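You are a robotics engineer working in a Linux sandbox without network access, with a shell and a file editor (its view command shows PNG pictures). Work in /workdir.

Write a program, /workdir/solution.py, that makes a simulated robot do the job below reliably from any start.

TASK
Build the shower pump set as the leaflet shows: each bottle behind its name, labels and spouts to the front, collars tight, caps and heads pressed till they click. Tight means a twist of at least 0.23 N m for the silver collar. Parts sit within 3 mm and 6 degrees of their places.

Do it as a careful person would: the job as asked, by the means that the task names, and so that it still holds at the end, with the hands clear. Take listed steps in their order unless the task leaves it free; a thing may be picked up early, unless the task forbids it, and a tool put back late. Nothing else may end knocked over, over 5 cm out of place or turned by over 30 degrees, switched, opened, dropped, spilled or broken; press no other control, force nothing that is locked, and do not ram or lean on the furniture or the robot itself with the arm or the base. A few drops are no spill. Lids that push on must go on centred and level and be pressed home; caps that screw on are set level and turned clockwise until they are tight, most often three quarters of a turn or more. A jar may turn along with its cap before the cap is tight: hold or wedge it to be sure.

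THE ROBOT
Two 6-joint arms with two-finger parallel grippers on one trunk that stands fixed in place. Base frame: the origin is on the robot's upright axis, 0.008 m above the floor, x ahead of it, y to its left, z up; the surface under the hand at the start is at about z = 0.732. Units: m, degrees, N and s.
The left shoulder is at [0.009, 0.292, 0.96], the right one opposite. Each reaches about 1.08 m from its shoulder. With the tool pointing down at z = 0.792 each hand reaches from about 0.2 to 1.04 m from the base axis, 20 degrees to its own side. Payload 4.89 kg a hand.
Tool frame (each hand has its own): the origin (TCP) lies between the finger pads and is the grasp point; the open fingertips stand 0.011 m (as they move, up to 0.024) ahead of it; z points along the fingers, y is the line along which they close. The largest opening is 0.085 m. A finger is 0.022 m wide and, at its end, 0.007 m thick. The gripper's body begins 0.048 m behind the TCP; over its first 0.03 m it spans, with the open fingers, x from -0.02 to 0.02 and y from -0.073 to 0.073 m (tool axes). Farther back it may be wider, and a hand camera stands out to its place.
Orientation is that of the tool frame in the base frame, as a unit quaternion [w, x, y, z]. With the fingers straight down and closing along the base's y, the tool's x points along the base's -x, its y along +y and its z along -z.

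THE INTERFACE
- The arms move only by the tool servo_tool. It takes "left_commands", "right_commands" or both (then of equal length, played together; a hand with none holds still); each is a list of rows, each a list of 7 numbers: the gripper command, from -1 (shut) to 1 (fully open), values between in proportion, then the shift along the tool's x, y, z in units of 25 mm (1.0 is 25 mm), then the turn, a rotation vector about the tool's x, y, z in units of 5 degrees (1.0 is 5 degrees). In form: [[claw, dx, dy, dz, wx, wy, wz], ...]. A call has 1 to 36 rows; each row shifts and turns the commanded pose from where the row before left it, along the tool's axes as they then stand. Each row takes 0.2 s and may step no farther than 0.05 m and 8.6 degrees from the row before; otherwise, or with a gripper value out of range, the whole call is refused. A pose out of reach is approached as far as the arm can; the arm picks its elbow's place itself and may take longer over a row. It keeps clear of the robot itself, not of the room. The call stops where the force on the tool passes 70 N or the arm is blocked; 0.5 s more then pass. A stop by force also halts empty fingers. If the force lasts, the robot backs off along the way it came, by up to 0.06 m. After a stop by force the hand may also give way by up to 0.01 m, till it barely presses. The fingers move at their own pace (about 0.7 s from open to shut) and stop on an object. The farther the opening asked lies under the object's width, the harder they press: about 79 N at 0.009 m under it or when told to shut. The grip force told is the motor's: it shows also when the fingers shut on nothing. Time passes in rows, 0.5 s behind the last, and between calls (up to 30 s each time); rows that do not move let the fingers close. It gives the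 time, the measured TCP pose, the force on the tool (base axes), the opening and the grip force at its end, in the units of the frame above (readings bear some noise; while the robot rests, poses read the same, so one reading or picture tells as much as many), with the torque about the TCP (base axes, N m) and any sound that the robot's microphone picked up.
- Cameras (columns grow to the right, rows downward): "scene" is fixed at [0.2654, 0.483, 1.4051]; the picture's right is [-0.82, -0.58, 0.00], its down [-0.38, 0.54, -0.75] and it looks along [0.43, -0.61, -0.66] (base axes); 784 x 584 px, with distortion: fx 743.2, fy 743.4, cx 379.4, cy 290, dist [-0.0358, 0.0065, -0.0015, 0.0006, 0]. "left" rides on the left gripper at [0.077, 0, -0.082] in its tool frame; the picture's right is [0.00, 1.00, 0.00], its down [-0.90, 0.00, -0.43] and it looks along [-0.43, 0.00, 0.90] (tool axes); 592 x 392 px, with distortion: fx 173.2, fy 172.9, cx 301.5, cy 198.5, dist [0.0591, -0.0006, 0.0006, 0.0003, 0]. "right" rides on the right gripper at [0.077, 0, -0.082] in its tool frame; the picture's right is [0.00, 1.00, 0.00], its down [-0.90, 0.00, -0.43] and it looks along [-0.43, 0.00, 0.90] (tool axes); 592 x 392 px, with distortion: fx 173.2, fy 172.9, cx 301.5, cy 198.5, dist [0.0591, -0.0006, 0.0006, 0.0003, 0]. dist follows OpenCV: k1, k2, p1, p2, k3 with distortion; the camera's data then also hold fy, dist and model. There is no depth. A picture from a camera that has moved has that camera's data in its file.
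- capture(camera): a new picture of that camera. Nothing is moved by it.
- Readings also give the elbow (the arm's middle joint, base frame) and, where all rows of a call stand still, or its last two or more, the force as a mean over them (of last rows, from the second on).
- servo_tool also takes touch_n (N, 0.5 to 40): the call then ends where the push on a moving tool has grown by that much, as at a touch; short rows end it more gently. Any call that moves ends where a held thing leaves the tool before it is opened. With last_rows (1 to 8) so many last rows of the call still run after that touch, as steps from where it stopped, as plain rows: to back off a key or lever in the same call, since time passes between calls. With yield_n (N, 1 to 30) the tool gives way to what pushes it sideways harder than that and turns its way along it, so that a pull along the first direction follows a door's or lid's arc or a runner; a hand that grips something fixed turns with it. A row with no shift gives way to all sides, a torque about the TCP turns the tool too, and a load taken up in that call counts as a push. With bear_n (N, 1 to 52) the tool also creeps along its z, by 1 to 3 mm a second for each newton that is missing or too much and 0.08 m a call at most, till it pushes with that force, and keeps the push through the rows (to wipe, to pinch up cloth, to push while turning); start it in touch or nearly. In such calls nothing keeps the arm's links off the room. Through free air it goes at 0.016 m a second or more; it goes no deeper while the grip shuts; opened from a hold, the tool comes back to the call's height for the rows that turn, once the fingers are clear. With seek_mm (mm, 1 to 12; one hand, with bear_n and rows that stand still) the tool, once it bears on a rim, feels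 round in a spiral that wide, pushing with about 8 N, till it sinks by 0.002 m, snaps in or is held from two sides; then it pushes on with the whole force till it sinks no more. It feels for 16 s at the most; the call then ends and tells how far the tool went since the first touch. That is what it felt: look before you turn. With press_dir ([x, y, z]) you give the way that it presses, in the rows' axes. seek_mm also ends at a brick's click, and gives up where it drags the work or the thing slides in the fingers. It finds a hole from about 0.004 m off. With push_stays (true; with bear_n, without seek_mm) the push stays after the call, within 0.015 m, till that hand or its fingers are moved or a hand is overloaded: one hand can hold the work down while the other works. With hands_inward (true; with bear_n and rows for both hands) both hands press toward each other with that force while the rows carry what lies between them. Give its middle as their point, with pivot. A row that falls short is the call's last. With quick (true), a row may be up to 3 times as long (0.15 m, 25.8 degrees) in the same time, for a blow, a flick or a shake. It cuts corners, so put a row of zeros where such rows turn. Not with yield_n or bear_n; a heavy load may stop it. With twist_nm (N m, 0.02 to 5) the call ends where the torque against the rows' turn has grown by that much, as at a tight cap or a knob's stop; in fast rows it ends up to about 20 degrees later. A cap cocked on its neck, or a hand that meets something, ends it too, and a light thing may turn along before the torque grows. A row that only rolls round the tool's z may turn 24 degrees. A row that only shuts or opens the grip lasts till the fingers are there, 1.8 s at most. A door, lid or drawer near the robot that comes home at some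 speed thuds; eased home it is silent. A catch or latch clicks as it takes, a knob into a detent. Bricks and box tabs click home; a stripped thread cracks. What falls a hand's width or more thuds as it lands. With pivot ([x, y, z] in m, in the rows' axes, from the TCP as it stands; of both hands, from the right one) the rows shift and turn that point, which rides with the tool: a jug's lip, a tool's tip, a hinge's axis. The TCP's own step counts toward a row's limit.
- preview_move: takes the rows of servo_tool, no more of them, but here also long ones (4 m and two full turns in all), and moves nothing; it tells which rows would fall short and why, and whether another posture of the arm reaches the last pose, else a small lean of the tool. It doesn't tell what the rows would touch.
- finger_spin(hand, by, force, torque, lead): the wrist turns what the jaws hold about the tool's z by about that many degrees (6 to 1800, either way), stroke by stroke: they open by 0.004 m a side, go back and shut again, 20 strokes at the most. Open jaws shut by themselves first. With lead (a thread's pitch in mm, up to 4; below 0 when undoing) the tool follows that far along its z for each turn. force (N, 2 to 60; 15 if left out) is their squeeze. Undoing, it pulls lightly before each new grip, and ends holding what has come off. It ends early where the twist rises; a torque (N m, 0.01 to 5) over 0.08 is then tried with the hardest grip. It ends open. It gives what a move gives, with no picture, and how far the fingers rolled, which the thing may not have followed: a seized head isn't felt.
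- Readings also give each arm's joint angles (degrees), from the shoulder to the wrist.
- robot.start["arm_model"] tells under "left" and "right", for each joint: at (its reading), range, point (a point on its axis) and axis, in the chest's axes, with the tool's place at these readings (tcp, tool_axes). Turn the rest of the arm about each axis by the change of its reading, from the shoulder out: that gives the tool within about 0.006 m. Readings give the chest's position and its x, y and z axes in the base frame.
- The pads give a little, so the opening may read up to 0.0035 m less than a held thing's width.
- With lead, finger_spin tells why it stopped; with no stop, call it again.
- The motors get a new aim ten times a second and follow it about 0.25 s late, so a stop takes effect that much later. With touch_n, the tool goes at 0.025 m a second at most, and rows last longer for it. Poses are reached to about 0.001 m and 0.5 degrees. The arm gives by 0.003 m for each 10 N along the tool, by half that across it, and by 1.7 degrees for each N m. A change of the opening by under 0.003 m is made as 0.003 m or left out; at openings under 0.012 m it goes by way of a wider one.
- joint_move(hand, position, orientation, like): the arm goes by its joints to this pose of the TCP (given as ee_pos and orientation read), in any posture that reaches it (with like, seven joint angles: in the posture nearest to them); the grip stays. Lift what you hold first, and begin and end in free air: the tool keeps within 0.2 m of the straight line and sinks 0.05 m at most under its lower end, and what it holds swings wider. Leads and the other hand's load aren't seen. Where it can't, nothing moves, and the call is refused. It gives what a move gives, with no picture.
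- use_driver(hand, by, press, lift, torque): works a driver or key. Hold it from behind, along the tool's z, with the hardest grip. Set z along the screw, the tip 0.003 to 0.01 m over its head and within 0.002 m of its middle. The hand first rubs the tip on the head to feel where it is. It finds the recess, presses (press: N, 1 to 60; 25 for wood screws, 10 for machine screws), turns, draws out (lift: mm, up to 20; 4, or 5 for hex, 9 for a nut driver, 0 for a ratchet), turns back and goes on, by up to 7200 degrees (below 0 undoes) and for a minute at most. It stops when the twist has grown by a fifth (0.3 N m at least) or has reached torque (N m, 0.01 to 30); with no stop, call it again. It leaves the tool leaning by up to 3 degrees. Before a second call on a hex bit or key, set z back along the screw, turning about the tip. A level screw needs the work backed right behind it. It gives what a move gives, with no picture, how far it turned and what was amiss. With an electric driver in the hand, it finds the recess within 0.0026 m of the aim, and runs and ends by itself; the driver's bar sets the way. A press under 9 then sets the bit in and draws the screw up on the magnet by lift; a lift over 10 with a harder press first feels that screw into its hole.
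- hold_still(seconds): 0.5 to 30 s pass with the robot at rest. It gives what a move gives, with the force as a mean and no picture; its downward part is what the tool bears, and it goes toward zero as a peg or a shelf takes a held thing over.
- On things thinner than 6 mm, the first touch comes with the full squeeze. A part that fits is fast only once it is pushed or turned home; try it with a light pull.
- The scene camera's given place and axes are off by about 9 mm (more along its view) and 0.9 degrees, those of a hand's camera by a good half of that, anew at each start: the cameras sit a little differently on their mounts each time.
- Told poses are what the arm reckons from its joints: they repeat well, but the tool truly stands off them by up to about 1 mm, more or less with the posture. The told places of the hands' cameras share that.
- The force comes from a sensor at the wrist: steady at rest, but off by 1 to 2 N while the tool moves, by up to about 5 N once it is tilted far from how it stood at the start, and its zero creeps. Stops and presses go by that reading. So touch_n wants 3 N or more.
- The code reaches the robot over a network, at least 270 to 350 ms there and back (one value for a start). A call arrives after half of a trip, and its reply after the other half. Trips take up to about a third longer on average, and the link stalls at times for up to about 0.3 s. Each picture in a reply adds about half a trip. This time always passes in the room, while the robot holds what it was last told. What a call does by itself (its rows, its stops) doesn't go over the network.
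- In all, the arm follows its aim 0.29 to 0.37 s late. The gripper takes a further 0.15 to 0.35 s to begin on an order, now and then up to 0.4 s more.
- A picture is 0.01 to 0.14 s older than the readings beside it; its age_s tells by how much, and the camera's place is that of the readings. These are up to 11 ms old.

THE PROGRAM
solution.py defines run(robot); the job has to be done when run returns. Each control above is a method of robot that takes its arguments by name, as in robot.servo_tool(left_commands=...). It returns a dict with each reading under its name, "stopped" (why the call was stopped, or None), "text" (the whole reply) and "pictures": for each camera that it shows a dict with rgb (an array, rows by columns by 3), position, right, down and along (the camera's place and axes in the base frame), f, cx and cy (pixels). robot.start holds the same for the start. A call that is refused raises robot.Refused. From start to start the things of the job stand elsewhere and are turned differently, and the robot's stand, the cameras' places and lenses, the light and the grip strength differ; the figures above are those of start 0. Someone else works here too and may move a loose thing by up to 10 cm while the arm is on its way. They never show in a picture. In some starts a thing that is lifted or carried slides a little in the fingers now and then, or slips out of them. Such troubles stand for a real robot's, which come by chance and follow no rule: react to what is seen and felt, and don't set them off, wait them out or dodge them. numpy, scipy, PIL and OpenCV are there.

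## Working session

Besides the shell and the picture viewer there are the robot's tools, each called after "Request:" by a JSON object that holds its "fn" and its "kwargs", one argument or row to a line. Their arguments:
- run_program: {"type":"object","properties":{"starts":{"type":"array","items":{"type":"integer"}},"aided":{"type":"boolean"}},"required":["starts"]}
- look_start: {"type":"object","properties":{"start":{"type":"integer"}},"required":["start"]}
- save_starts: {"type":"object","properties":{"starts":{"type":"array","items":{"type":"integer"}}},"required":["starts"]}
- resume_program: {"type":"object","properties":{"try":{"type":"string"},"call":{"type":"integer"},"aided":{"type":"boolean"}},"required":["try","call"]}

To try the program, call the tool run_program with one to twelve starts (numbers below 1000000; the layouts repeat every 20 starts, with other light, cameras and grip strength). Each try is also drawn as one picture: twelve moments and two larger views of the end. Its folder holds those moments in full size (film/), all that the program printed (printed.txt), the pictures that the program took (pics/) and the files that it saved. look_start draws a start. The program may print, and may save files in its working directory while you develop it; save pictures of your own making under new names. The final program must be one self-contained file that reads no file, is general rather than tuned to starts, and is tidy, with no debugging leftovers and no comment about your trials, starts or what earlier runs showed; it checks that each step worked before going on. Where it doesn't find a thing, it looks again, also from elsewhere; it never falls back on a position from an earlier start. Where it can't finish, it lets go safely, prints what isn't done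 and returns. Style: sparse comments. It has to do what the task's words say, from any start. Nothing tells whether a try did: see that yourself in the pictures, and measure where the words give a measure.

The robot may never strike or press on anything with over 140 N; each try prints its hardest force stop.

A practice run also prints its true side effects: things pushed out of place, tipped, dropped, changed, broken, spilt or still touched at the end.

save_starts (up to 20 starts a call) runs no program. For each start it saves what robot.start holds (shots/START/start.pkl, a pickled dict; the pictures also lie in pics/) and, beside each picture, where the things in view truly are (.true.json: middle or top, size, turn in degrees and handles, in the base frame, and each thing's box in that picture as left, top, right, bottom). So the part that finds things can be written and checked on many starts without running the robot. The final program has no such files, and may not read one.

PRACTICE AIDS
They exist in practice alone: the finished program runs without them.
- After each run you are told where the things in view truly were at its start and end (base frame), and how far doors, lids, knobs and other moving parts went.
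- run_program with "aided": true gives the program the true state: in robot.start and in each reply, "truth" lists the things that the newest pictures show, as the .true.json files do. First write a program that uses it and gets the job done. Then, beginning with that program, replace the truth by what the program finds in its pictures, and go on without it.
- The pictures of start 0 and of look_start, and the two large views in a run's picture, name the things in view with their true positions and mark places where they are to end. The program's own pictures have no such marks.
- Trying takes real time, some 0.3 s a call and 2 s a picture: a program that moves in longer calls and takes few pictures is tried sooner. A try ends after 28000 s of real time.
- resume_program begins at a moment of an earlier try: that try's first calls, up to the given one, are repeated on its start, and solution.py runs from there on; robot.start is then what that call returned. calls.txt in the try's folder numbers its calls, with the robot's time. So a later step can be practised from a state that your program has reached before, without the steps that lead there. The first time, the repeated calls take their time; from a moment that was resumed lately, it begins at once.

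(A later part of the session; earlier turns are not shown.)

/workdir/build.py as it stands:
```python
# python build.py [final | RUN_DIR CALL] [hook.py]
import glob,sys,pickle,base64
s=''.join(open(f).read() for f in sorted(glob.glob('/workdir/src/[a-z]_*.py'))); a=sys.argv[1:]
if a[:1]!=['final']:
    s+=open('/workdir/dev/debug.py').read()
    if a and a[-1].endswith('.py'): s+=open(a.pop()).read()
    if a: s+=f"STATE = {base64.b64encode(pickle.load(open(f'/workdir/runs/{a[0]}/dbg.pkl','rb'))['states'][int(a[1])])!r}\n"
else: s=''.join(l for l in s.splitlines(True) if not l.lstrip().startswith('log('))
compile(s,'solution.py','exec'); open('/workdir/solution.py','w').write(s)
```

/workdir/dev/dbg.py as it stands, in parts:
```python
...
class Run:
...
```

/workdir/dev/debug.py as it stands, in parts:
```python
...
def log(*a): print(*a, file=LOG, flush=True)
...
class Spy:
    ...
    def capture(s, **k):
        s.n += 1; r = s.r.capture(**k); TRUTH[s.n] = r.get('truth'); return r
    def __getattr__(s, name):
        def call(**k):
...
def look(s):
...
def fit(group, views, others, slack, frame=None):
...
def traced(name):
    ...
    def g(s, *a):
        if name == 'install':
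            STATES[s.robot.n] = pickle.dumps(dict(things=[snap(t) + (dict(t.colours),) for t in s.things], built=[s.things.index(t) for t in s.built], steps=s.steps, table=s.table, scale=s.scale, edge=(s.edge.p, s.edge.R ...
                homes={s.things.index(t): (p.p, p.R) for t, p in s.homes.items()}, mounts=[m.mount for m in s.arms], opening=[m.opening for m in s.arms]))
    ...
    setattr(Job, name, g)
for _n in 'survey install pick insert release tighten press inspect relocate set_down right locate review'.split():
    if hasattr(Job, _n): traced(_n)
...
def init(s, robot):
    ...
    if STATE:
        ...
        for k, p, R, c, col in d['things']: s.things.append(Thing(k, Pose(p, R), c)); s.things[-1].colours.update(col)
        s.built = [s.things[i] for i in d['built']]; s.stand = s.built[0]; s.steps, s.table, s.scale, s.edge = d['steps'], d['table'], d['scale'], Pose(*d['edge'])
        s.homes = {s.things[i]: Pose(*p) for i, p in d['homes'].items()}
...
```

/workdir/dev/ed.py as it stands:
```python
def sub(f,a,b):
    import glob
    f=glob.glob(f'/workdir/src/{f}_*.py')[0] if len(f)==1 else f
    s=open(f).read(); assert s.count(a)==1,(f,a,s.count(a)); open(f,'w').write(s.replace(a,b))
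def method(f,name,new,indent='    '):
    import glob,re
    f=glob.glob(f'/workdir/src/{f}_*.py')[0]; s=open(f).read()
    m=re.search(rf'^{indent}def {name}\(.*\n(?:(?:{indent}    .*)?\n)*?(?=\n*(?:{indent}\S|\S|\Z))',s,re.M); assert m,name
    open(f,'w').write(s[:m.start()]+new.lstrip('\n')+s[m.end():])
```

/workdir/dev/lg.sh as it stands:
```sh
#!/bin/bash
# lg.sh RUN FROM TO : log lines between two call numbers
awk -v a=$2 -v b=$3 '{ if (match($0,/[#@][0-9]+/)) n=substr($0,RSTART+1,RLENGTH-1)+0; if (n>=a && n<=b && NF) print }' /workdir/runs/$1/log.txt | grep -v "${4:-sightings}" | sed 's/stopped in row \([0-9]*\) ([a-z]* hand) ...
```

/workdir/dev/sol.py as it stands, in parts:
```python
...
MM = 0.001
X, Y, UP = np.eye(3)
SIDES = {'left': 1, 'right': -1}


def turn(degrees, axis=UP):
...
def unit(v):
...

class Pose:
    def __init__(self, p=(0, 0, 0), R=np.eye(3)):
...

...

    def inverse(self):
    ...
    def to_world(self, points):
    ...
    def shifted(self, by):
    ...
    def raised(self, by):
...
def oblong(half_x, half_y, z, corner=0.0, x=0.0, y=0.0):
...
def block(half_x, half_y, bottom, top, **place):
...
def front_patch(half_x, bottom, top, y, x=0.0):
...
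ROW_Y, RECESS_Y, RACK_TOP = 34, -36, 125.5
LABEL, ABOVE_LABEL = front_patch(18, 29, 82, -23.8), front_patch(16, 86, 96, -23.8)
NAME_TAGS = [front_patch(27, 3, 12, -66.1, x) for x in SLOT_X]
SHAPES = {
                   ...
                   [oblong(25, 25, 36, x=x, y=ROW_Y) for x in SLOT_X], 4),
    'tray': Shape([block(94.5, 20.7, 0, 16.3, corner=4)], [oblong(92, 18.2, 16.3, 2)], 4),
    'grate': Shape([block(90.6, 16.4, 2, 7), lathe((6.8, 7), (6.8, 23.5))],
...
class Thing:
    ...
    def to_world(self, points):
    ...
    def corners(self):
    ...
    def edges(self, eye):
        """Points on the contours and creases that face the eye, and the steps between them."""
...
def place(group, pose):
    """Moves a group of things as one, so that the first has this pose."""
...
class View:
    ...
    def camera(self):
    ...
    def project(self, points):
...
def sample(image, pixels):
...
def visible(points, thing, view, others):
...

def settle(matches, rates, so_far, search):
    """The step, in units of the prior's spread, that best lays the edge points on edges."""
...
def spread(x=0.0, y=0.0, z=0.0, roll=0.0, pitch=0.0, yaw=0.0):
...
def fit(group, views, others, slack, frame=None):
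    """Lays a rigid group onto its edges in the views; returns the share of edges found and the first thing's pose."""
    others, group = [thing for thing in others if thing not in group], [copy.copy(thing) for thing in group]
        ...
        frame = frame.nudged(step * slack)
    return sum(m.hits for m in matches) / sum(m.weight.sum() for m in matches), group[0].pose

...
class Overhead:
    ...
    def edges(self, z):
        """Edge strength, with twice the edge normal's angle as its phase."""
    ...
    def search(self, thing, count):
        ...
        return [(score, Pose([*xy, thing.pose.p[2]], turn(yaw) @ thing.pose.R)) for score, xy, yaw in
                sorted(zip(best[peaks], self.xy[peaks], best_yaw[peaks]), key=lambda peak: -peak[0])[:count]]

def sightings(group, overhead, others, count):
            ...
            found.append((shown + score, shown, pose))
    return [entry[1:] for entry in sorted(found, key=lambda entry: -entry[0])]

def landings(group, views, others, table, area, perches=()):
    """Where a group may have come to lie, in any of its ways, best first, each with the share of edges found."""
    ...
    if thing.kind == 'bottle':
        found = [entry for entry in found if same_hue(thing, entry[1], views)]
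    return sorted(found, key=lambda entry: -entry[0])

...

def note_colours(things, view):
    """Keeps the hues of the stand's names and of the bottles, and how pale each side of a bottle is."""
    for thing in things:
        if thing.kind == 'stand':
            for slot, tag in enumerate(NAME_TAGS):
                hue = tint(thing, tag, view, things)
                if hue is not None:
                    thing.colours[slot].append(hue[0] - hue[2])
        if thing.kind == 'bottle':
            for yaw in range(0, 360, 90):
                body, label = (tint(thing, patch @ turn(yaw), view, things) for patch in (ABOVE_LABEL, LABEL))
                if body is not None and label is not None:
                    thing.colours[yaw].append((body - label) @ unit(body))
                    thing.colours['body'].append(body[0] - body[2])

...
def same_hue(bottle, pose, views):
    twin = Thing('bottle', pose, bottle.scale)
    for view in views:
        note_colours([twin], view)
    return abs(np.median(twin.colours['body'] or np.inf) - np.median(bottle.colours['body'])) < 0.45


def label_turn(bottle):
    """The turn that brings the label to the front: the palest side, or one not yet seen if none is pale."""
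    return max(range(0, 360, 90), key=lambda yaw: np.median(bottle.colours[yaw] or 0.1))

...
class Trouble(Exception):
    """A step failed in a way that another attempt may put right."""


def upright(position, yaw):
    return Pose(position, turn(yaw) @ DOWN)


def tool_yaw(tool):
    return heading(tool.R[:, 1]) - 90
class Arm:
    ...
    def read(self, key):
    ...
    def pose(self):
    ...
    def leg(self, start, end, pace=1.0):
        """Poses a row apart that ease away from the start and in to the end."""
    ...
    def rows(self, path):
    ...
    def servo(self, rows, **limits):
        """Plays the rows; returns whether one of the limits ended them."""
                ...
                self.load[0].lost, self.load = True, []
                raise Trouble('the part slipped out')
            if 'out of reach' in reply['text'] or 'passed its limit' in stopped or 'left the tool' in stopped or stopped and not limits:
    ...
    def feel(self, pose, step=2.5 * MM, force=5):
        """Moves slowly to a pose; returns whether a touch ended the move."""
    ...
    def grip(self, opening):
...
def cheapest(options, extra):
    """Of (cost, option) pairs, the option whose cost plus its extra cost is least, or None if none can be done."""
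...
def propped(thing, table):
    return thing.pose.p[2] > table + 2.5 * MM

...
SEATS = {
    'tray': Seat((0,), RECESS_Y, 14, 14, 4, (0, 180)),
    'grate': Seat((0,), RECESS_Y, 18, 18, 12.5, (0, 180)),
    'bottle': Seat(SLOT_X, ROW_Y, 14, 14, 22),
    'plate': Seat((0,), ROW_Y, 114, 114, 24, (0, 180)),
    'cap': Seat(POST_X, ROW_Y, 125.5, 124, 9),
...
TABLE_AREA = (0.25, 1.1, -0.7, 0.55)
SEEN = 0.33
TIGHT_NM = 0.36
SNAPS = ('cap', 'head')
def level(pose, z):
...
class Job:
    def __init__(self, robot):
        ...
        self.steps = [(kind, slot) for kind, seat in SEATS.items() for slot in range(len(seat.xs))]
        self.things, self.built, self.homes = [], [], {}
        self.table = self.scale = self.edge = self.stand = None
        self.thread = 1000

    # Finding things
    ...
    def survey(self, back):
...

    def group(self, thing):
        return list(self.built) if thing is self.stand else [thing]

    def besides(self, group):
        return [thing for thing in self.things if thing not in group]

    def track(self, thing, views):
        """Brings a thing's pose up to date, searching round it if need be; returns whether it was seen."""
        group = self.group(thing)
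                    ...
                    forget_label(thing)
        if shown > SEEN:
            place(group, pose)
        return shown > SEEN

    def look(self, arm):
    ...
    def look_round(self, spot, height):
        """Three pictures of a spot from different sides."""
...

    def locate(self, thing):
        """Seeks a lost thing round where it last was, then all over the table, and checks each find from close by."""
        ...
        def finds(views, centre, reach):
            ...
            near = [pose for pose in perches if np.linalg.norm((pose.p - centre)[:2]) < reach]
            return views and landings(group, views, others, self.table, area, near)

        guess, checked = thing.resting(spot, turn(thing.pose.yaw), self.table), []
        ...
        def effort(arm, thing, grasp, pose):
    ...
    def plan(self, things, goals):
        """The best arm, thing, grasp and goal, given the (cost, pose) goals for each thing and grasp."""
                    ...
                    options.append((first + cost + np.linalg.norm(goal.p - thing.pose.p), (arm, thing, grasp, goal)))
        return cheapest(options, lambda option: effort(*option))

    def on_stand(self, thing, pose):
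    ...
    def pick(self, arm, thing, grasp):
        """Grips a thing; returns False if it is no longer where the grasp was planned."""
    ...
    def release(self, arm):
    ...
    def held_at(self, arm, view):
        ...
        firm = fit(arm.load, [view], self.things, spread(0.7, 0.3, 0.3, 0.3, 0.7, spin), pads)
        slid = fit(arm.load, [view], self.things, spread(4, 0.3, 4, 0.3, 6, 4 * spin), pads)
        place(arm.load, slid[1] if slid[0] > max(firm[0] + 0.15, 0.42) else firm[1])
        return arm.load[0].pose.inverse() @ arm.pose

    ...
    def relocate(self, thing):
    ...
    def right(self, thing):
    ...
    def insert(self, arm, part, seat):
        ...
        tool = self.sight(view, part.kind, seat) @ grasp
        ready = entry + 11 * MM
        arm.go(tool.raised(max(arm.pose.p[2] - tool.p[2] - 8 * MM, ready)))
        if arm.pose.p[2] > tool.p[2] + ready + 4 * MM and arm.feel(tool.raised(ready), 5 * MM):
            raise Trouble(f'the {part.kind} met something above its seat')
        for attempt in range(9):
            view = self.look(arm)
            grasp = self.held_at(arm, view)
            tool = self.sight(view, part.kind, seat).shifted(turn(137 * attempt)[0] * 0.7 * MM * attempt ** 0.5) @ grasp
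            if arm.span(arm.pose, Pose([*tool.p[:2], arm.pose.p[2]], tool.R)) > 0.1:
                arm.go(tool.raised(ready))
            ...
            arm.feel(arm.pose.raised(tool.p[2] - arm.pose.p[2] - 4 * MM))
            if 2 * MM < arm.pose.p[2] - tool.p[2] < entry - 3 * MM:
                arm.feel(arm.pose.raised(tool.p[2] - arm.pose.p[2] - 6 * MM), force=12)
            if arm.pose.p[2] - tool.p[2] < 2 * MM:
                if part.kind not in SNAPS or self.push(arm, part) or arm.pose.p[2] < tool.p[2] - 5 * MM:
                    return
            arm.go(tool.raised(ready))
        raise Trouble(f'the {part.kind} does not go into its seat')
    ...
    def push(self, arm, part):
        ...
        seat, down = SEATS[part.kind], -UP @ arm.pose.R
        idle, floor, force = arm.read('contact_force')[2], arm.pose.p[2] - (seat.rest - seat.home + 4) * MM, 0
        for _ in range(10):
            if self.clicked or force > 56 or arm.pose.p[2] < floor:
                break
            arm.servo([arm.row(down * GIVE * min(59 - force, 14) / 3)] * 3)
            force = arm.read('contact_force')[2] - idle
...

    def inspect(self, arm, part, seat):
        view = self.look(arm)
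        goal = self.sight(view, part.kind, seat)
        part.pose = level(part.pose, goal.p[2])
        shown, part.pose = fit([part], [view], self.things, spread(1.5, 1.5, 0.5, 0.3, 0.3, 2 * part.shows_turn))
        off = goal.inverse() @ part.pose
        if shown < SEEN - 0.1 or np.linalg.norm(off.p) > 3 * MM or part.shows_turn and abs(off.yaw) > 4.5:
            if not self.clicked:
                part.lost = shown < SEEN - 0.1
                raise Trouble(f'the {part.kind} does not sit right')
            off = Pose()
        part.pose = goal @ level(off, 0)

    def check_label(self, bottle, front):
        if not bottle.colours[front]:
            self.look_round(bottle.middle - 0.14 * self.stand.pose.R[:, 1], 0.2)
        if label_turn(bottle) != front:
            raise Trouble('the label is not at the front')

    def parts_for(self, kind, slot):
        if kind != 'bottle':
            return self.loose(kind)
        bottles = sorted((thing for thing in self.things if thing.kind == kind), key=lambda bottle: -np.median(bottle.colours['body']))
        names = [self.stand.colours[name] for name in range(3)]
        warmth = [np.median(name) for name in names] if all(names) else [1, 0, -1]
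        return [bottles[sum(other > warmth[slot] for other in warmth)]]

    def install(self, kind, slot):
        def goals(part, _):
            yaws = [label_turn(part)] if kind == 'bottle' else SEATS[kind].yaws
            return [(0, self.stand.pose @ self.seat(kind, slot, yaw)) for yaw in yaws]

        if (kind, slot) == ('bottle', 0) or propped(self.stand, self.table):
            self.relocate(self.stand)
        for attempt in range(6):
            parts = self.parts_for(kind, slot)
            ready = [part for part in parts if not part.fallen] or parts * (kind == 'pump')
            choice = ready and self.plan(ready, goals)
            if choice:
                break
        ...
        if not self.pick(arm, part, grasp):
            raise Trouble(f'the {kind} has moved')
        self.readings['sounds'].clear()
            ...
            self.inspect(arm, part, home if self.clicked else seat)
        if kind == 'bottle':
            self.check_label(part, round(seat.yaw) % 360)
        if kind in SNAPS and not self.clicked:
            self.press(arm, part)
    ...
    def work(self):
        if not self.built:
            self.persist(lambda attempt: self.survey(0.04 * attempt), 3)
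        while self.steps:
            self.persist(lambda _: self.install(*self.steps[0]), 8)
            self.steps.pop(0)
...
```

View /workdir/pics/m.png

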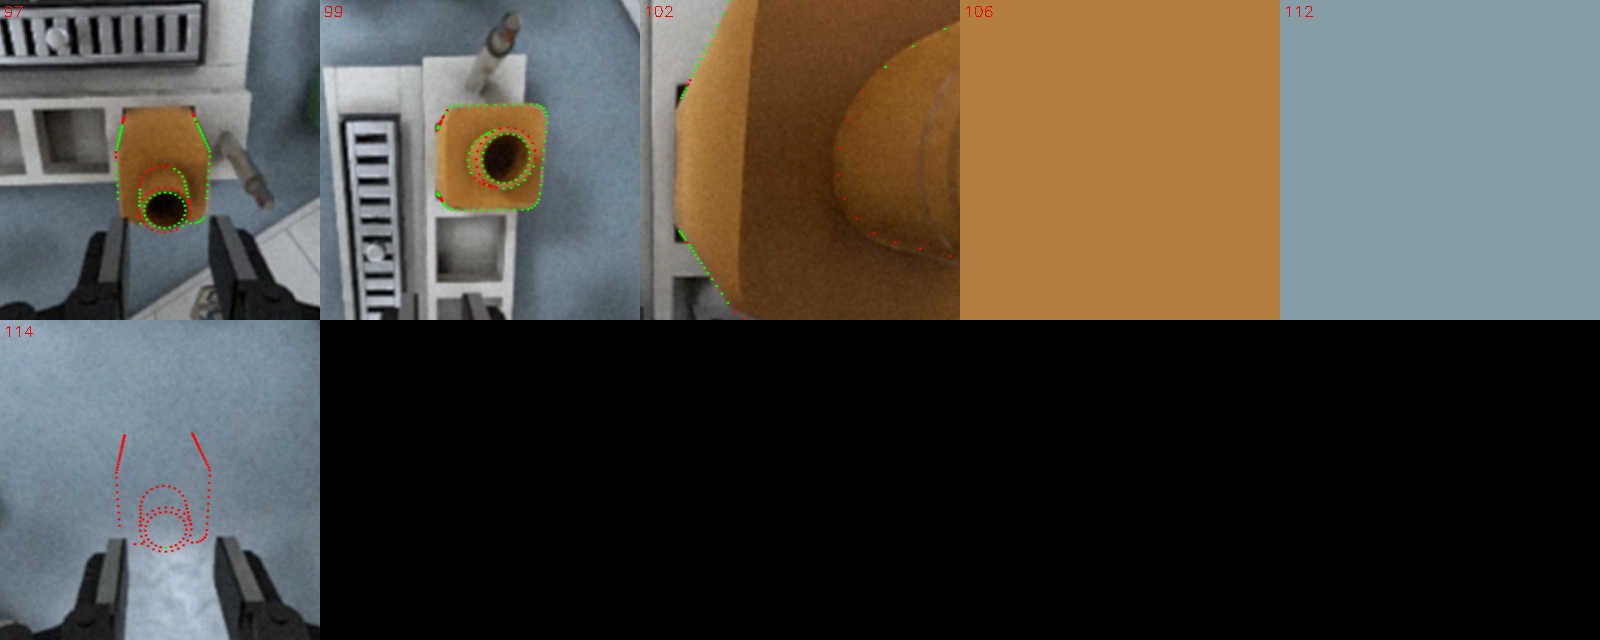

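```bash
cd /workdir && cat > /tmp/t.py <<'EOF'
import glob,re
for d in sorted(glob.glob('/workdir/runs/019_*')+glob.glob('/workdir/runs/022_*')):
    L=open(d+'/log.txt').read().split('\n'); out=[]
    for i,l in enumerate(L):
        if 'PUSH head' in l:
            j=i-1
            while ' feel ' not in L[j]: j-=1
            P=[(float(x.split('->')[1].split()[2]),float(x.split(' F ')[1].split()[2])) for x in L[j:i-1]]
            out.append(' '.join(f'{P[0][0]-z:.1f}/{f-P[0][1]:.0f}' for z,f in P[1:4])+f' ..{P[0][0]-P[-1][0]:.1f}'+l.split()[-1][0])
    if out: print(d[-11:-8],d[-2:],' | '.join(out))
EOF
python /tmp/t.py; dev/lg.sh 022_start51 407 440 | grep -v "align\|held_at" | head -50
```

```text
022 44 2.1/5 5.9/5 ..5.9T | 2.6/0 5.5/5 ..5.5T | 3.6/1 5.7/7 ..5.7T
022 45 0.4/6 1.8/11 5.6/12 ..5.6T | 0.0/6 1.6/10 3.1/16 ..6.8T | 0.2/6 1.6/11 6.1/10 ..6.1T
022 46 0.8/6 3.6/9 6.1/14 ..6.1T | 0.9/6 2.5/13 6.5/12 ..6.5T | 0.4/9 1.6/15 4.8/18 ..6.2T
022 51 4.4/2 ..4.4T | 0.1/6 0.0/14 0.1/21 ..13.6F | 0.3/6 3.9/8 ..3.9T | 3.3/4 5.9/7 ..5.9T
022 52 1.0/6 2.7/11 4.0/19 ..8.3T | 0.5/6 2.8/12 4.0/19 ..8.9T | 0.6/6 2.8/11 3.9/18 ..8.8T
022 54 1.1/8 5.0/6 ..5.0T | 1.0/6 5.5/7 ..5.5T | 0.6/7 5.7/4 ..5.7T
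022 55 1.7/4 3.1/9 7.5/9 ..7.5T | 1.3/6 3.5/12 4.3/18 ..8.0T | 1.6/5 3.6/11 8.5/10 ..8.5T
022 56 0.4/8 2.0/13 3.3/20 ..7.6T | 0.4/6 2.8/11 3.4/17 ..8.5T | 0.3/6 2.8/13 3.9/19 ..8.1T
#407 t986 l grip n1 g13 -> 637.0 -180.4 774.5 y22.5 F -0.7 0.2 0.2 T -0.01 gap 21.9/65  
insert @407 left head 640.0 -179.2 745.6 y-68 t0 [62.1 34.0 173.2 y0 t0]
#408 t992 l travel n19 g13 -> 699.5 -32.4 971.6 y3.4 F -0.7 -0.1 0.3 T 0.0 gap 21.9/65  
fit291 @409 track stand 0.59 d 0.6 0.2 0.0 r -0.0 -0.0 0.1
fit298 @409 sight stand 0.60 d -1.3 -0.4 0.7 r 0.2 -0.5 0.0
fit299 @409 sight pump 0.52 d 0.2 0.3 0.0 r -0.0 -0.0 -0.0
#410 t995 l go n2 g13 -> 699.7 -33.4 963.9 y4.0 F -0.7 0.4 0.9 T -0.01 gap 21.9/65  
fit302 @411 sight stand 0.60 d -1.3 -0.4 0.7 r 0.1 -0.5 -0.0
fit303 @411 sight pump 0.50 d 0.3 0.1 0.0 r -0.0 -0.0 -0.0
#412 t998 l feel n8 g13 -> 700.2 -33.4 946.7 y4.0 F -0.2 0.6 3.7 T -0.01 gap 21.9/65  
#413 t1000 l push n3 g13 -> 700.6 -33.8 943.4 y4.0 F -1.9 0.9 7.4 T 0.01 gap 21.9/65  
#414 t1002 l push n3 g13 -> 700.8 -33.5 940.8 y4.0 F -1.8 0.4 10.7 T 0.01 gap 21.9/65  snap
#415 t1003 l push n2 g13 -> 700.8 -33.6 940.8 y4.0 F -1.6 0.4 6.9 T 0.0 gap 21.9/65  
PUSH head 7 True
release @415 left
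#416 t1005 l grip n1 g30 -> 700.8 -33.6 940.8 y4.0 F -0.8 0.0 0.7 T 0.01 gap 29.6/0  
#417 t1007 l go n3 g30 -> 700.6 -33.5 973.6 y4.0 F -1.1 0.2 -0.3 T -0.04 gap 29.6/0  
inspect @417 left head 704.1 -33.2 912.0 y-86 t1 [62.1 34.0 166.7 y0 t0]
fit304 @418 sight stand 0.62 d -1.8 -0.4 1.1 r 0.2 -0.5 0.0
fit305 @418 sight pump 0.54 d -0.1 -0.2 -0.0 r -0.0 -0.0 -0.0
fit306 @418 inspect head 0.77 d -1.1 0.1 -0.5 r 0.0 -0.0 -0.3
OFF head 0.7 0.3 0.0 -0.0
#419 t1014 l park n26 g30 -> 381.3 620.9 1080.2 y-0.1 F -1.0 0.4 0.7 T -0.02 gap 29.6/0  
cpu 91
```

```bash
cd /workdir && dev/lg.sh 022_start51 366 401 | grep -v "align" | cut -c1-110 | head -52; python dev/dbg.py 022_start51 $(grep -B40 "PUSH head .* False" runs/022_start51/log.txt | grep "sight pump" | tail -1 | sed 's/ *fit\([0-9]*\).*/\1:50/') $(grep -B40 "PUSH head .* False" runs/022_start51/log.txt | grep "held_at" | tail -2 | head -1| sed 's/ *fit\([0-9]*\).*/\1:70/') $(grep -A40 "PUSH head .* False" runs/022_start51/log.txt | grep "held_at\|inspect head" | sed -n '1p;3p'| sed 's/ *fit\([0-9]*\).*/\1:70/')
```

```text
#366 t907 l go n3 g30 -> 696.4 91.7 974.1 y3.3 F -0.7 -0.5 0.0 T -0.03 gap 29.6/0  
inspect @366 left head 696.2 91.8 912.6 y-87 t0 [-62.1 34.0 166.7 y0 t0]
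fit272 @367 sight stand 0.59 d -0.4 0.6 -0.8 r -0.2 -0.0 0.0
fit273 @367 sight pump 0.41 d 0.1 -0.0 0.0 r 0.0 -0.0 -0.0
fit274 @367 inspect head 0.83 d 0.2 -0.2 0.0 r 0.0 -0.0 0.0
OFF head 0.4 0.0 -0.0 0.1
== install @367 head 1
pick @367 left head 544.2 -121.4 745.6 y-67 t0 [0.0 0.0 27.8 y-90 t180]
#368 t914 l travel n20 g32 -> 543.5 -121.0 916.3 y23.3 F -0.3 -0.2 0.9 T 0.01 gap 32.5/0  
fit275 @369 track head 0.77 d 0.2 -0.2 0.0 r 0.0 0.0 0.1
#370 t918 l go n16 g32 -> 545.1 -121.6 809.4 y23.3 F -1.0 -0.1 0.3 T -0.01 gap 32.5/0  
#371 t921 l feel n8 g32 -> 544.8 -122.0 773.1 y23.7 F 0.0 0.2 0.1 T 0.01 gap 32.5/0  
fit276 @372 track head 0.67 d -0.2 0.3 0.0 r 0.0 0.0 0.1
#373 t923 l grip n1 g13 -> 544.7 -122.2 773.4 y23.7 F -0.5 0.4 0.6 T 0.0 gap 21.9/69  
insert @373 left head 544.6 -122.2 745.6 y-66 t0 [0.0 34.0 173.2 y-0 t0]
#374 t929 l travel n20 g13 -> 699.4 30.5 968.7 y3.6 F -1.2 -0.1 0.2 T -0.01 gap 21.9/69  
fit277 @375 track stand 0.63 d 0.0 0.6 -0.0 r -0.0 -0.0 -0.1
fit278 @375 held_at head 0.75 d 0.4 0.0 0.0 r -0.0 -0.0 -1.5
fit279 @375 held_at head 0.75 d 0.5 -0.1 -0.1 r 0.0 -0.4 -1.8
fit280 @375 sight stand 0.63 d -0.5 0.4 0.3 r -0.1 -0.2 0.0
fit281 @375 sight pump 0.57 d 0.7 -0.3 0.0 r 0.0 -0.0 0.0
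#376 t931 l go n2 g13 -> 699.2 31.6 960.5 y4.6 F -0.7 -0.3 0.7 T 0.0 gap 21.9/69  
fit282 @377 held_at head 0.75 d 0.1 -0.2 -0.1 r 0.0 -0.1 -0.2
fit283 @377 held_at head 0.76 d 0.5 -0.2 -0.6 r 0.0 -0.8 -0.3
fit284 @377 sight stand 0.62 d -0.4 0.3 -0.0 r -0.2 -0.2 0.0
fit285 @377 sight pump 0.55 d 0.6 -0.4 0.0 r 0.0 -0.0 0.0
#381 t938 l feel n6 g13 -> 699.3 31.5 948.4 y5.0 F -1.1 0.0 1.0 T 0.0 gap 21.9/68 STOP6 touch
#382 t939 l push n3 g13 -> 699.1 31.3 948.3 y4.9 F -0.8 0.5 7.5 T 0.0 gap 21.9/69  
#383 t941 l push n3 g13 -> 699.4 30.9 948.4 y4.9 F -1.3 0.9 14.9 T 0.0 gap 21.9/68  
#384 t942 l push n3 g13 -> 699.8 30.9 948.3 y5.0 F -2.3 0.5 21.8 T -0.01 gap 21.9/68  
#385 t944 l push n3 g13 -> 699.9 30.8 948.2 y5.0 F -3.0 1.1 29.7 T -0.02 gap 21.9/68  
#386 t946 l push n3 g13 -> 699.9 31.0 948.0 y5.0 F -3.4 1.5 36.9 T -0.02 gap 21.9/69  
#387 t947 l push n3 g13 -> 699.8 30.5 934.8 y5.0 F -0.8 0.7 22.9 T 0.01 gap 21.6/62  
#388 t948 l push n2 g13 -> 699.4 30.7 934.9 y5.0 F 0.4 0.2 10.9 T 0.0 gap 21.6/62  
PUSH head 22 False
release @388 left
#389 t951 l grip n1 g30 -> 699.3 30.7 935.0 y5.0 F -0.7 -0.1 0.4 T 0.0 gap 29.9/0  
#390 t952 l go n3 g30 -> 699.4 31.5 966.0 y5.0 F -0.9 0.4 0.0 T -0.03 gap 29.9/0  
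inspect @390 left head 699.9 30.6 907.1 y-87 t0 [0.0 34.0 173.2 y-0 t0]
fit286 @391 sight stand 0.62 d -0.8 0.5 0.2 r -0.2 -0.2 -0.0
fit287 @391 sight pump 0.48 d 0.7 0.3 0.0 r 0.0 -0.0 0.0
fit288 @391 inspect head 0.44 d -2.3 0.1 -1.0 r 0.0 0.0 0.2
OFF head -0.2 -1.8 0.0 0.4
press @391 left head 697.6 30.4 919.0 y-86 t0
#392 t955 l grip n1 g0 -> 699.3 31.5 965.8 y5.0 F -0.7 -0.1 -0.1 T -0.04 gap 0.0/67  
#393 t957 l travel n8 g0 -> 697.1 30.2 982.4 y5.0 F -1.2 0.2 0.7 T -0.01 gap 0.0/67  
#397 t964 l feel n11 g0 -> 698.5 30.1 960.7 y5.0 F -0.6 0.2 0.0 T 0.0 gap 0.0/68 STOP11 touch
#398 t966 l push n3 g0 -> 697.9 30.0 960.4 y5.0 F -0.8 0.3 5.7 T 0.0 gap 0.0/75  
#399 t967 l push n3 g0 -> 697.9 30.4 956.8 y5.0 F -1.4 -0.1 8.0 T 0.0 gap 0.0/74  snap
#400 t969 l push n2 g0 -> 697.9 30.1 956.8 y4.9 F -1.0 0.7 4.6 T 0.01 gap 0.0/75  
PUSH head 8 True
#401 t970 l go n3 g0 -> 697.4 30.0 985.1 y4.9 F -0.9 0.4 -0.3 T -0.02 gap 0.0/67  
```

View /workdir/pics/m.png

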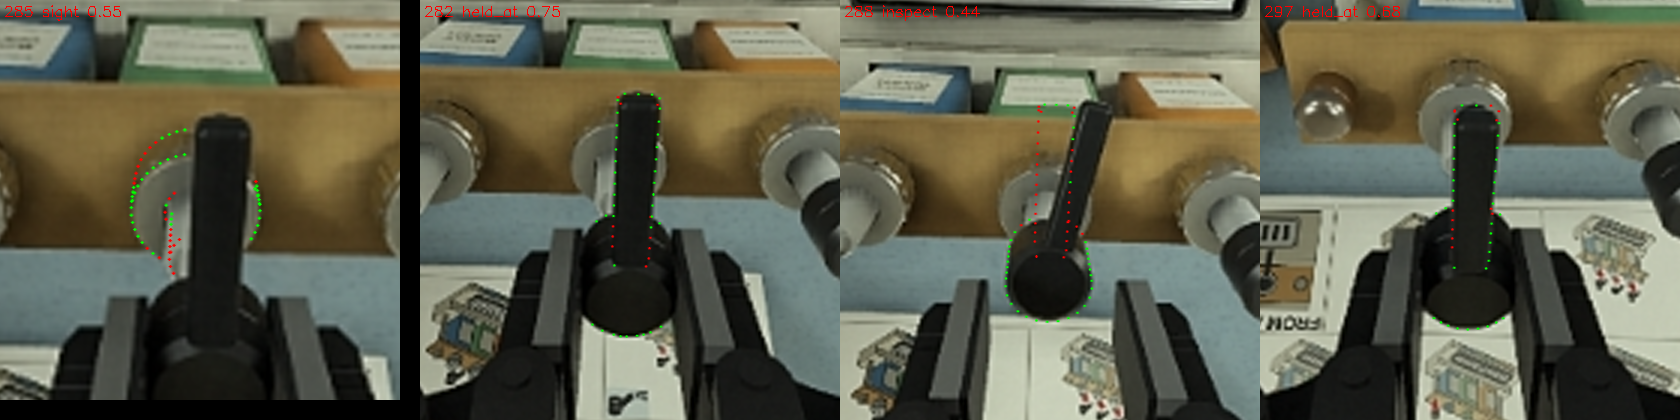

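```bash
cd /workdir && cat > /tmp/e2.py <<'EOF'
import sys; sys.path.insert(0,'/workdir/dev')
from ed import *
sub('a',"""LABEL, ABOVE_LABEL = front_patch(18, 29, 82, -23.8), front_patch(16, 86, 96, -23.8)
""","""LABEL, ABOVE_LABEL, SHOULDER = front_patch(18, 29, 82, -23.8), front_patch(16, 86, 96, -23.8), oblong(16, 3.5, 99, y=-17)
""")
sub('a',"block(94.5, 20.7, 0, 16.3, corner=4)], [oblong(92, 18.2, 16.3, 2)]","block(94.8, 20.9, 0, 16.3, corner=4)], [oblong(92.3, 18.4, 16.3, 2)]")
sub('a',"SIDES = {'left': 1, 'right': -1}\n","SIDES = {'left': 1, 'right': -1}\nQUARTERS = range(0, 360, 90)\n")
sub('b',"def settle(",'''def clarity(matches):
    """The share of the edge points that lie on edges."""
    return sum(m.hits for m in matches) / max(sum(m.weight.sum() for m in matches), 10)


def settle(''')
sub('b',"    return sum(m.hits for m in matches) / sum(m.weight.sum() for m in matches), group[0].pose","    return clarity(matches), group[0].pose")
sub('b',"returns the share of edges found and the first thing's pose","returns their clarity and the first thing's pose")
method('b','note_colours','''
def note_colours(things, view):
    """Keeps the hues of the stand's names and of the bottles, and how pale each side of a bottle is."""
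    for thing in things:
        if thing.kind == 'stand':
            for slot, tag in enumerate(NAME_TAGS):
                thing.colours[slot] += tints(thing, tag, view, things)
        if thing.kind == 'bottle' and not thing.lost:
            for yaw in QUARTERS:
                label, above, shoulder = (tints(thing, patch @ turn(yaw), view, things) for patch in (LABEL, ABOVE_LABEL, SHOULDER))
                thing.colours['body'] += above + shoulder
                if label and above and alike(above, thing.colours['body']):
                    thing.colours[yaw].append(1 - label[0] @ above[0] / (above[0] @ above[0]))
''','')
method('b','same_hue','''
def alike(hues, known):
    known = np.median(known, axis=0)
    return bool(hues) and np.linalg.norm(np.median(hues, axis=0) - known) < 0.12 + 0.3 * np.linalg.norm(known)


def warmth(hues):
    return np.median(hues, axis=0) @ (1, 0, -1)


def same_hue(bottle, pose, views):
    twin = Thing('bottle', pose, bottle.scale)
    for view in views:
        note_colours([twin], view)
    return alike(twin.colours['body'], bottle.colours['body'])
''','')
method('b','tint','''
def tints(thing, patch, view, others):
    """The hue (log colour less its mean) of a patch on a thing, in a list that is empty if the view doesn't show it."""
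    inner = patch.mean(0) + (patch - patch.mean(0)) * 0.7
    points = thing.to_world(MM * np.linspace(np.linspace(*inner[:2], 7), np.linspace(*inner[:1:-1], 7), 5).reshape(-1, 3))
    outward = thing.pose.R @ unit(np.cross(patch[1] - patch[0], patch[2] - patch[1]))
    if unit(view.camera.p - points.mean(0)) @ outward < 0.25:
        return []
    shown = visible(points, thing, view, others)
    if shown.mean() < 0.4:
        return []
    colour = np.log(np.median(sample(view.rgb, view.project(points[shown])[None])[0], axis=0) + 5)
    return [colour - colour.mean()]
''','')
sub('b',"return max(range(0, 360, 90), key=lambda yaw: np.median(bottle.colours[yaw] or 0.1))","return max(QUARTERS, key=lambda yaw: np.median(bottle.colours[yaw] or 0.4))")
sub('c','''    """A step failed in a way that another attempt may put right."""
''','''    """A step failed in a way that another attempt may put right."""
    patience = 4


class Mishap(Trouble):
    """Something slipped or was moved."""
    patience = 20
''')
sub('c',"raise Trouble('the part slipped out')","raise Mishap('the part slipped out')")
sub('e',"raise Trouble(f'the {kind} has moved')","raise Mishap(f'the {kind} has moved')")
sub('e',"""        self.things, self.built, self.homes = [], [], {}
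        self.table = self.scale = self.edge = self.stand = None
        self.thread = 1000
""","""        self.things, self.built, self.homes, self.failed = [], [], {}, []
        self.table = self.scale = self.edge = self.stand = self.first_sight = self.chosen = None
        self.thread, self.has_room = 1000, False
""")
sub('e',"""        for view in views:
            note_colours(self.things, view)

    def discover""","""        for view in views:
            note_colours(self.things, view)
        self.first_sight = views, [copy.copy(thing) for thing in self.things]

    def discover""")
method('e','group','''
    def group(self, thing):
        """A thing and what rides on it."""
        if thing is not self.stand:
            return [thing]
        loose = self.besides(self.built + [held for arm in self.arms for held in arm.load[:1]])
        return self.built + [part for part in loose if self.on_stand(part, part.pose) and propped(part, self.table) and not part.lost]
''')
sub('d',"    return thing.pose.p[2] > table + 2.5 * MM","    return thing.corners[:, 2].min() > table + 2.5 * MM or thing.pose.tilt > 3 and not thing.fallen")
sub('e',"""        if shown > SEEN:
            place(group, pose)
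        return shown > SEEN
""","""        if shown > SEEN - 0.08:
            place(group, pose)
        return shown > SEEN - 0.08
""")
sub('e',"""            return views and landings(group, views, others, self.table, area, near)
""","""            found = views and landings(group, views, others, self.table, area, near)
            return sorted(((shown - self.scenery(thing.kind, pose), pose) for shown, pose in found), key=lambda entry: -entry[0])
""")
sub('e',"    def locate(",'''    def scenery(self, kind, pose):
        """How much of a find the first pictures showed already, where nothing stood then."""
        views, things = self.first_sight
        return max(fit([Thing(kind, pose, self.scale)], views, things, spread(1, 1, 1))[0] - 0.15, 0)

    def locate(''')
sub('e',"""        return cheapest(options, lambda option: effort(*option))
""","""
        def doubt(arm, _, grasp, goal):
            return 3 * sum(arm is other and np.linalg.norm((goal @ grasp).R - (end @ hold).R) < 0.8 for other, _, hold, end in self.failed)

        self.chosen = cheapest(options, lambda option: effort(*option) + doubt(*option))
        return self.chosen
""")
sub('e',"""        slid = fit(arm.load, [view], self.things, spread(4, 0.3, 4, 0.3, 6, 4 * spin), pads)
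        place(arm.load, slid[1] if slid[0] > max(firm[0] + 0.15, 0.42) else firm[1])
""","""        sunk = fit(arm.load, [view], self.things, spread(0.5, 0.3, 3, 0.3, 0.6, spin), pads)
        swung = fit(arm.load, [view], self.things, spread(4, 0.3, 4, 0.3, 6, 4 * spin), pads)
        best = sunk if sunk[1].p[2] < arm.load[0].pose.p[2] - 1.7 * MM and sunk[0] > firm[0] else firm
        place(arm.load, swung[1] if swung[0] > max(best[0] + 0.15, 0.45) else best[1])
""")
sub('e',"""        for attempt in range(9):
            view = self.look(arm)
            grasp = self.held_at(arm, view)
            tool = self.sight(view, part.kind, seat).shifted(turn(137 * attempt)[0] * 0.7 * MM * attempt ** 0.5) @ grasp
""","""        slack = 8 * MM if part.kind == 'head' else min(entry / 2, 8 * MM)
        for attempt, nudge in enumerate(NUDGES):
            view = self.look(arm)
            grasp = self.held_at(arm, view)
            tool = self.sight(view, part.kind, seat).shifted(turn(137 * attempt)[0] * nudge * MM) @ grasp
""")
sub('e',"""            if 2 * MM < arm.pose.p[2] - tool.p[2] < entry - 3 * MM:
                arm.feel(arm.pose.raised(tool.p[2] - arm.pose.p[2] - 6 * MM), force=12)
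            if arm.pose.p[2] - tool.p[2] < 2 * MM:
""","""            if 2 * MM < arm.pose.p[2] - tool.p[2] < entry - 3 * MM:
                arm.feel(arm.pose.raised(tool.p[2] - arm.pose.p[2] - 6 * MM), force=12)
            touches.append(arm.pose.p[2])
            above, sank = touches[-1] - tool.p[2], max(touches) - touches[-1] > 0.8 * entry
            if above < slack or sank and above < 8 * MM:
""")
sub('e',"        ready = entry + 11 * MM\n","        ready, touches = entry + 11 * MM, []\n")
sub('e',"SEEN = 0.33\n","NUDGES = (0, 1, 1, 1, 0, 1.7, 1.7, 1.7, 0, 2.4, 2.4, 2.4)\nSEEN = 0.35\n")
sub('e',"""        idle, floor, force = arm.read('contact_force')[2], arm.pose.p[2] - (seat.rest - seat.home + 4) * MM, 0
        for _ in range(10):
            if self.clicked or force > 56 or arm.pose.p[2] < floor:
                break
""","""        idle, top, force = arm.read('contact_force')[2], arm.pose.p[2], 0
        for _ in range(10):
            sunk = (top - arm.pose.p[2]) / MM
            on_rim = part.kind == 'head' and arm.load and force > 17 and sunk < 1
            if self.clicked or on_rim or force > 56 or sunk > seat.rest - seat.home + 4:
                break
""")
method('e','check_label','''
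    def read_label(self, bottle):
        """The turn that brings the label to the front; sides not yet seen are looked at while it may be on them."""
        for yaw in QUARTERS:
            if not bottle.colours[yaw] and not bottle.colours[label_turn(bottle)]:
                self.look_round(bottle.to_world(-0.14 * Y @ turn(yaw)), 0.2)
        return label_turn(bottle)
''')
sub('e',"""        if kind == 'bottle':
            self.check_label(part, round(seat.yaw) % 360)
""","""        if kind == 'bottle' and self.read_label(part) != round(seat.yaw) % 360:
            raise Trouble('the label is not at the front')
""")
sub('e',"""            choice = ready and self.plan(ready, goals)
""","""            yaws = [self.read_label(ready[0])] if ready and kind == 'bottle' else SEATS[kind].yaws
            choice = ready and self.plan(ready, lambda *_: [(0, self.stand.pose @ self.seat(kind, slot, yaw)) for yaw in yaws])
""")
sub('e',"""        def goals(part, _):
            yaws = [label_turn(part)] if kind == 'bottle' else SEATS[kind].yaws
            return [(0, self.stand.pose @ self.seat(kind, slot, yaw)) for yaw in yaws]

        if (kind, slot) == ('bottle', 0) or propped(self.stand, self.table):
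            self.relocate(self.stand)
""","""        if kind == 'bottle' and not self.has_room or propped(self.stand, self.table):
            self.relocate(self.stand)
            self.has_room = True
""")
sub('e',"""key=lambda bottle: -np.median(bottle.colours['body']))
        names = [self.stand.colours[name] for name in range(3)]
        warmth = [np.median(name) for name in names] if all(names) else [1, 0, -1]
        return [bottles[sum(other > warmth[slot] for other in warmth)]]
""","""key=lambda bottle: -warmth(bottle.colours['body']))
        names = [self.stand.colours[name] for name in range(3)]
        ranks = [warmth(name) for name in names] if all(names) else [1, 0, -1]
        return [bottles[sum(other > ranks[slot] for other in ranks)]]
""")
method('e','persist','''
    def persist(self, action):
        """Puts things in order and tries again until the action works or the same trouble has come too often."""
        troubles, self.failed = [], []
        while True:
            try:
                for arm in self.arms:
                    self.put_back(arm)
                for thing in self.things:
                    if thing.lost:
                        self.locate(thing)
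                return action(len(troubles))
            except Trouble as trouble:
                troubles.append(str(trouble))
                if troubles.count(str(trouble)) == trouble.patience:
                    raise
                if self.chosen and not isinstance(trouble, Mishap):
                    self.failed.append(self.chosen)
                print(f'Trying again: {trouble}.')
''')
sub('e',"self.survey(0.04 * attempt), 3)","self.survey(0.03 * (attempt % 4)))")
sub('e',"self.install(*self.steps[0]), 8)","self.install(*self.steps[0]))")
d='/workdir/dev/debug.py'
sub(d,"            return r\n        return call","            if 'out of reach' in r['text']: log('TEXT', r['text'][:600].replace('\\n', ' '))\n            return r\n        return call")
EOF
python /tmp/e2.py && cat > /tmp/t.py <<'EOF'
import sys; sys.path.insert(0,'/workdir/dev')
from dbg import *
import os
np.set_printoptions(precision=2,suppress=True,linewidth=200)
N=sorted({d[-2:]:os.path.basename(d) for d in glob.glob('runs/019_*')+glob.glob('runs/022_*')}.values())
for name in N:
    R=Run(name); V=[R.view(v['n']) for v in R.d['views'][:12]]
    d=pickle.loads(next(iter(R.d['states'].values()))); T=[Thing(k,Pose(p,Q),c) for k,p,Q,c,_ in d['things']]
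    for v in V: note_colours(T,v)
    B=sorted((t for t in T if t.kind=='bottle'),key=lambda b:warmth(b.colours['body']))
    print(name[-2:],*[np.sort([np.median(b.colours[y] or np.nan) for y in QUARTERS]) for b in B],np.array([warmth(T[1].colours[k] or [[np.nan]*3]) for k in range(3)]))
EOF
OMP_NUM_THREADS=1 python /tmp/t.py
```

```text
41 [-0.07  0.93   nan   nan] [-0.02  0.02  0.86   nan] [0.07 0.88  nan  nan] [ 0.27 -0.05 -0.35]
42 [ 0.  1. nan nan] [0.03 1.08  nan  nan] [0.03 0.91  nan  nan] [ 0.24 -0.14 -0.34]
43 [0.01  nan  nan  nan] [-0.03  0.02  1.02   nan] [0.04 0.97  nan  nan] [nan nan nan]
47 [-0.04 -0.01  1.08   nan] [-0.07 -0.01   nan   nan] [0.01 0.96  nan  nan] [ 0.28 -0.09 -0.24]
48 [-0.01 -0.     nan   nan] [-0.01  0.08  0.97   nan] [0.05 0.86  nan  nan] [ 0.34  0.01 -0.18]
44 [-0.04  1.1    nan   nan] [-0.01  0.83   nan   nan] [0.9 nan nan nan] [ 0.3   0.   -0.23]
45 [-0.01  0.86   nan   nan] [-0.    0.05  0.88   nan] [0.02 1.02  nan  nan] [ 0.27 -0.04 -0.26]
46 [-0.06 -0.03  0.96   nan] [-0.01  0.9    nan   nan] [0.07 0.07 0.94  nan] [ 0.28 -0.04 -0.25]
49 [-0.05  1.     nan   nan] [-0.06 -0.02  0.8    nan] [0.04 0.06  nan  nan] [ 0.34 -0.01 -0.25]
50 [-0.14  1.13   nan   nan] [0.02 0.78  nan  nan] [0.05 0.85  nan  nan] [ 0.4   0.08 -0.16]
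51 [-0.02  0.96   nan   nan] [-0.01  0.01  0.8    nan] [0.04 0.92  nan  nan] [ 0.3  -0.   -0.21]
52 [-0.03  1.03   nan   nan] [-0.    0.05  0.81   nan] [-0.02  0.85   nan   nan] [nan nan nan]
53 [-0.1  -0.    1.08   nan] [0.03 0.03 1.09  nan] [-0.01  0.92   nan   nan] [ 0.3  -0.05 -0.28]
54 [-0.04 -0.    1.03   nan] [-0.04 -0.    0.85   nan] [0.02 0.03 0.08  nan] [nan nan nan]
55 [-0.11 -0.    1.05   nan] [-0.02  0.88   nan   nan] [0.04 0.06  nan  nan] [nan nan nan]
56 [-0.05 -0.01  1.22   nan] [-0.03 -0.02  0.8    nan] [0.04 0.93  nan  nan] [ 0.26 -0.11 -0.33]
57 [-0.04 -0.02  0.88   nan] [-0.02  0.93   nan   nan] [-0.    0.04   nan   nan] [ 0.23 -0.06 -0.25]
```

```bash
cd /workdir && cat > /tmp/e3.py <<'EOF'
import sys; sys.path.insert(0,'/workdir/dev')
from ed import *
method('e','inspect','''
    def inspect(self, arm, part, seat):
        """Checks that a part sits in its seat; returns how far it is turned there."""
        view, swivels = self.look(arm), part.kind == 'head'
        goal, slack = self.sight(view, part.kind, seat), spread(1.5, 1.5, 0.5, 0.3, 0.3, 2 * part.shows_turn)
        guesses = [level(part.pose, goal.p[2])] + [goal @ Pose(R=turn(yaw)) for yaw in range(-40, 41, 4)] * swivels
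        shown, part.pose = ranked(fit([Thing(part.kind, guess, self.scale)], [view], self.besides([part]), slack) for guess in guesses)[0]
        off = goal.inverse() @ part.pose
        if shown < SEEN - 0.12 or np.linalg.norm(off.p) > 3 * MM or part.shows_turn and not swivels and abs(off.yaw) > 4.5:
            if not self.clicked:
                part.lost = shown < SEEN - 0.12
                raise Trouble(f'the {part.kind} does not sit right')
            off.p[:] = 0
        part.pose = goal @ level(off, 0)
        return off.yaw

    def straighten(self, head, seat):
        """Turns a head's spout to the front."""
        choice = self.plan([head], lambda *_: [(0, self.stand.pose @ seat)])
        if choice and self.pick(*choice[:3]):
            arm, goal = choice[0], Pose(head.pose.p, choice[3].R)
            arm.servo(arm.rows(arm.leg(arm.pose, goal @ head.pose.inverse() @ arm.pose, 0.2)), twist_nm=0.3)
            self.release(arm)
''')
sub('a',"class Pose:",'''def ranked(entries):
    return sorted(entries, key=lambda entry: -entry[0])


class Pose:''')
sub('b',"sorted(zip(best[peaks], self.xy[peaks], best_yaw[peaks]), key=lambda peak: -peak[0])","ranked(zip(best[peaks], self.xy[peaks], best_yaw[peaks]))")
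sub('b',"for entry in sorted(found, key=lambda entry: -entry[0])]","for entry in ranked(found)]")
sub('b',"    return sorted(found, key=lambda entry: -entry[0])","    return ranked(found)")
sub('e',"sorted(((shown - self.scenery(thing.kind, pose), pose) for shown, pose in found), key=lambda entry: -entry[0])","ranked((shown - self.scenery(thing.kind, pose), pose) for shown, pose in found)")
d='/workdir/dev/debug.py'
sub(d,"        s.built = [s.things[i]","""        for t in s.things:
            for k, v in t.colours.items():
                if v and np.ndim(v[0]) == 0 and (k == 'body' or t.kind == 'stand'): w = np.median(v); v[:] = [np.array([.5, .12, -.62] if w > .2 else [-.36, .04, .32] if w < -.2 else [-.13, .21, -.08])] * 9
        s.first_sight = [], []; s.has_room = d['steps'][0] not in (('tray', 0), ('grate', 0), ('bottle', 0)); s.thread = d.get('thread', 1000)
        for t in s.things: t.fallen = t.pose.tilt > 30
        s.built = [s.things[i]""")
sub(d,"steps=s.steps,","steps=s.steps, thread=s.thread,")
sub(d,"right locate review","right locate review straighten read_label")
EOF
python /tmp/e3.py && cat > dev/h_turn.py <<'EOF'
def work(s):
    head=s.built[-1]; seat=s.seat('head',1).raised(-6.5*MM*s.scale); arm=s.arms[0]
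    arm.grip(.035)
    print('off',s.inspect(arm,head,seat))
    s.straighten(head,seat)
    print('off',s.inspect(s.chosen[0],head,seat))
    raise Done
Job.work=work
EOF
python build.py 022_start51 401 dev/h_turn.py && grep -n "^@\|head" runs/022_start51/printed.txt | head
```

```text
(no output)
```

Request:
{"fn": "resume_program", "kwargs": {
  "try": "022_start51",
  "call": 401
}}

```text
start 51: the program ran to its end; ended at 990 s after 12 calls; force stops 0; side effects: none; picture: runs/024_start51/film.png
truly, at the start (base frame, m): pump stand middle [0.666, 0.028, 0.813], turned -87.0 degrees; black drip tray middle [0.793, 0.013, 0.754], turned -97.0 degrees; drip grate middle [0.47, -0.286, 0.758], turned 51.0 degrees; shampoo refill bottle middle [0.794, 0.416, 0.808], turned -58.0 degrees; white pump middle [0.729, -0.177, 0.836], turned -72.0 degrees; conditioner refill bottle middle [0.762, 0.248, 0.808], turned -61.0 degrees; white pump middle [0.743, -0.22, 0.836], turned -72.0 degrees; body wash refill bottle middle [0.683, 0.345, 0.808], turned -34.0 degrees; white pump middle [0.756, -0.263, 0.836], turned -72.0 degrees; bamboo top plate middle [0.405, 0.303, 0.751], turned 50.0 degrees; silver collar middle [0.665, 0.245, 0.754], turned -94.0 degrees; black pump head middle [0.492, -0.072, 0.756], turned -103.0 degrees; silver collar middle [0.549, 0.243, 0.754], turned -65.0 degrees; black pump head middle [0.623, -0.186, 0.756], turned -68.0 degrees; silver collar middle [0.58, 0.322, 0.754], turned -99.0 degrees; black pump head middle [0.528, -0.128, 0.756], turned -67.0 degrees
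truly, at the end (base frame, m): pump stand middle [0.666, 0.028, 0.813], turned -87.0 degrees; black drip tray middle [0.63, 0.026, 0.768], turned -86.0 degrees; drip grate middle [0.63, 0.025, 0.776], turned 93.0 degrees; shampoo refill bottle middle [0.695, 0.091, 0.822], turned -86.0 degrees; white pump middle [0.695, 0.092, 0.848], turned -170.0 degrees; conditioner refill bottle middle [0.699, 0.03, 0.822], turned -87.0 degrees; white pump middle [0.7, 0.03, 0.848], turned -175.0 degrees; body wash refill bottle middle [0.703, -0.032, 0.822], turned -89.0 degrees; white pump middle [0.703, -0.032, 0.848], turned -178.0 degrees; bamboo top plate middle [0.699, 0.03, 0.865], turned 93.0 degrees; silver collar middle [0.695, 0.091, 0.882], turned -164.0 degrees; black pump head middle [0.678, 0.091, 0.923], turned -87.0 degrees; silver collar middle [0.699, 0.03, 0.882], turned -137.0 degrees; black pump head middle [0.623, -0.186, 0.756], turned -68.0 degrees; silver collar middle [0.703, -0.032, 0.882], turned 107.0 degrees; black pump head middle [0.682, 0.03, 0.923], turned -87.0 degrees
off -12.361298274934407
off -0.48630582927389543
```

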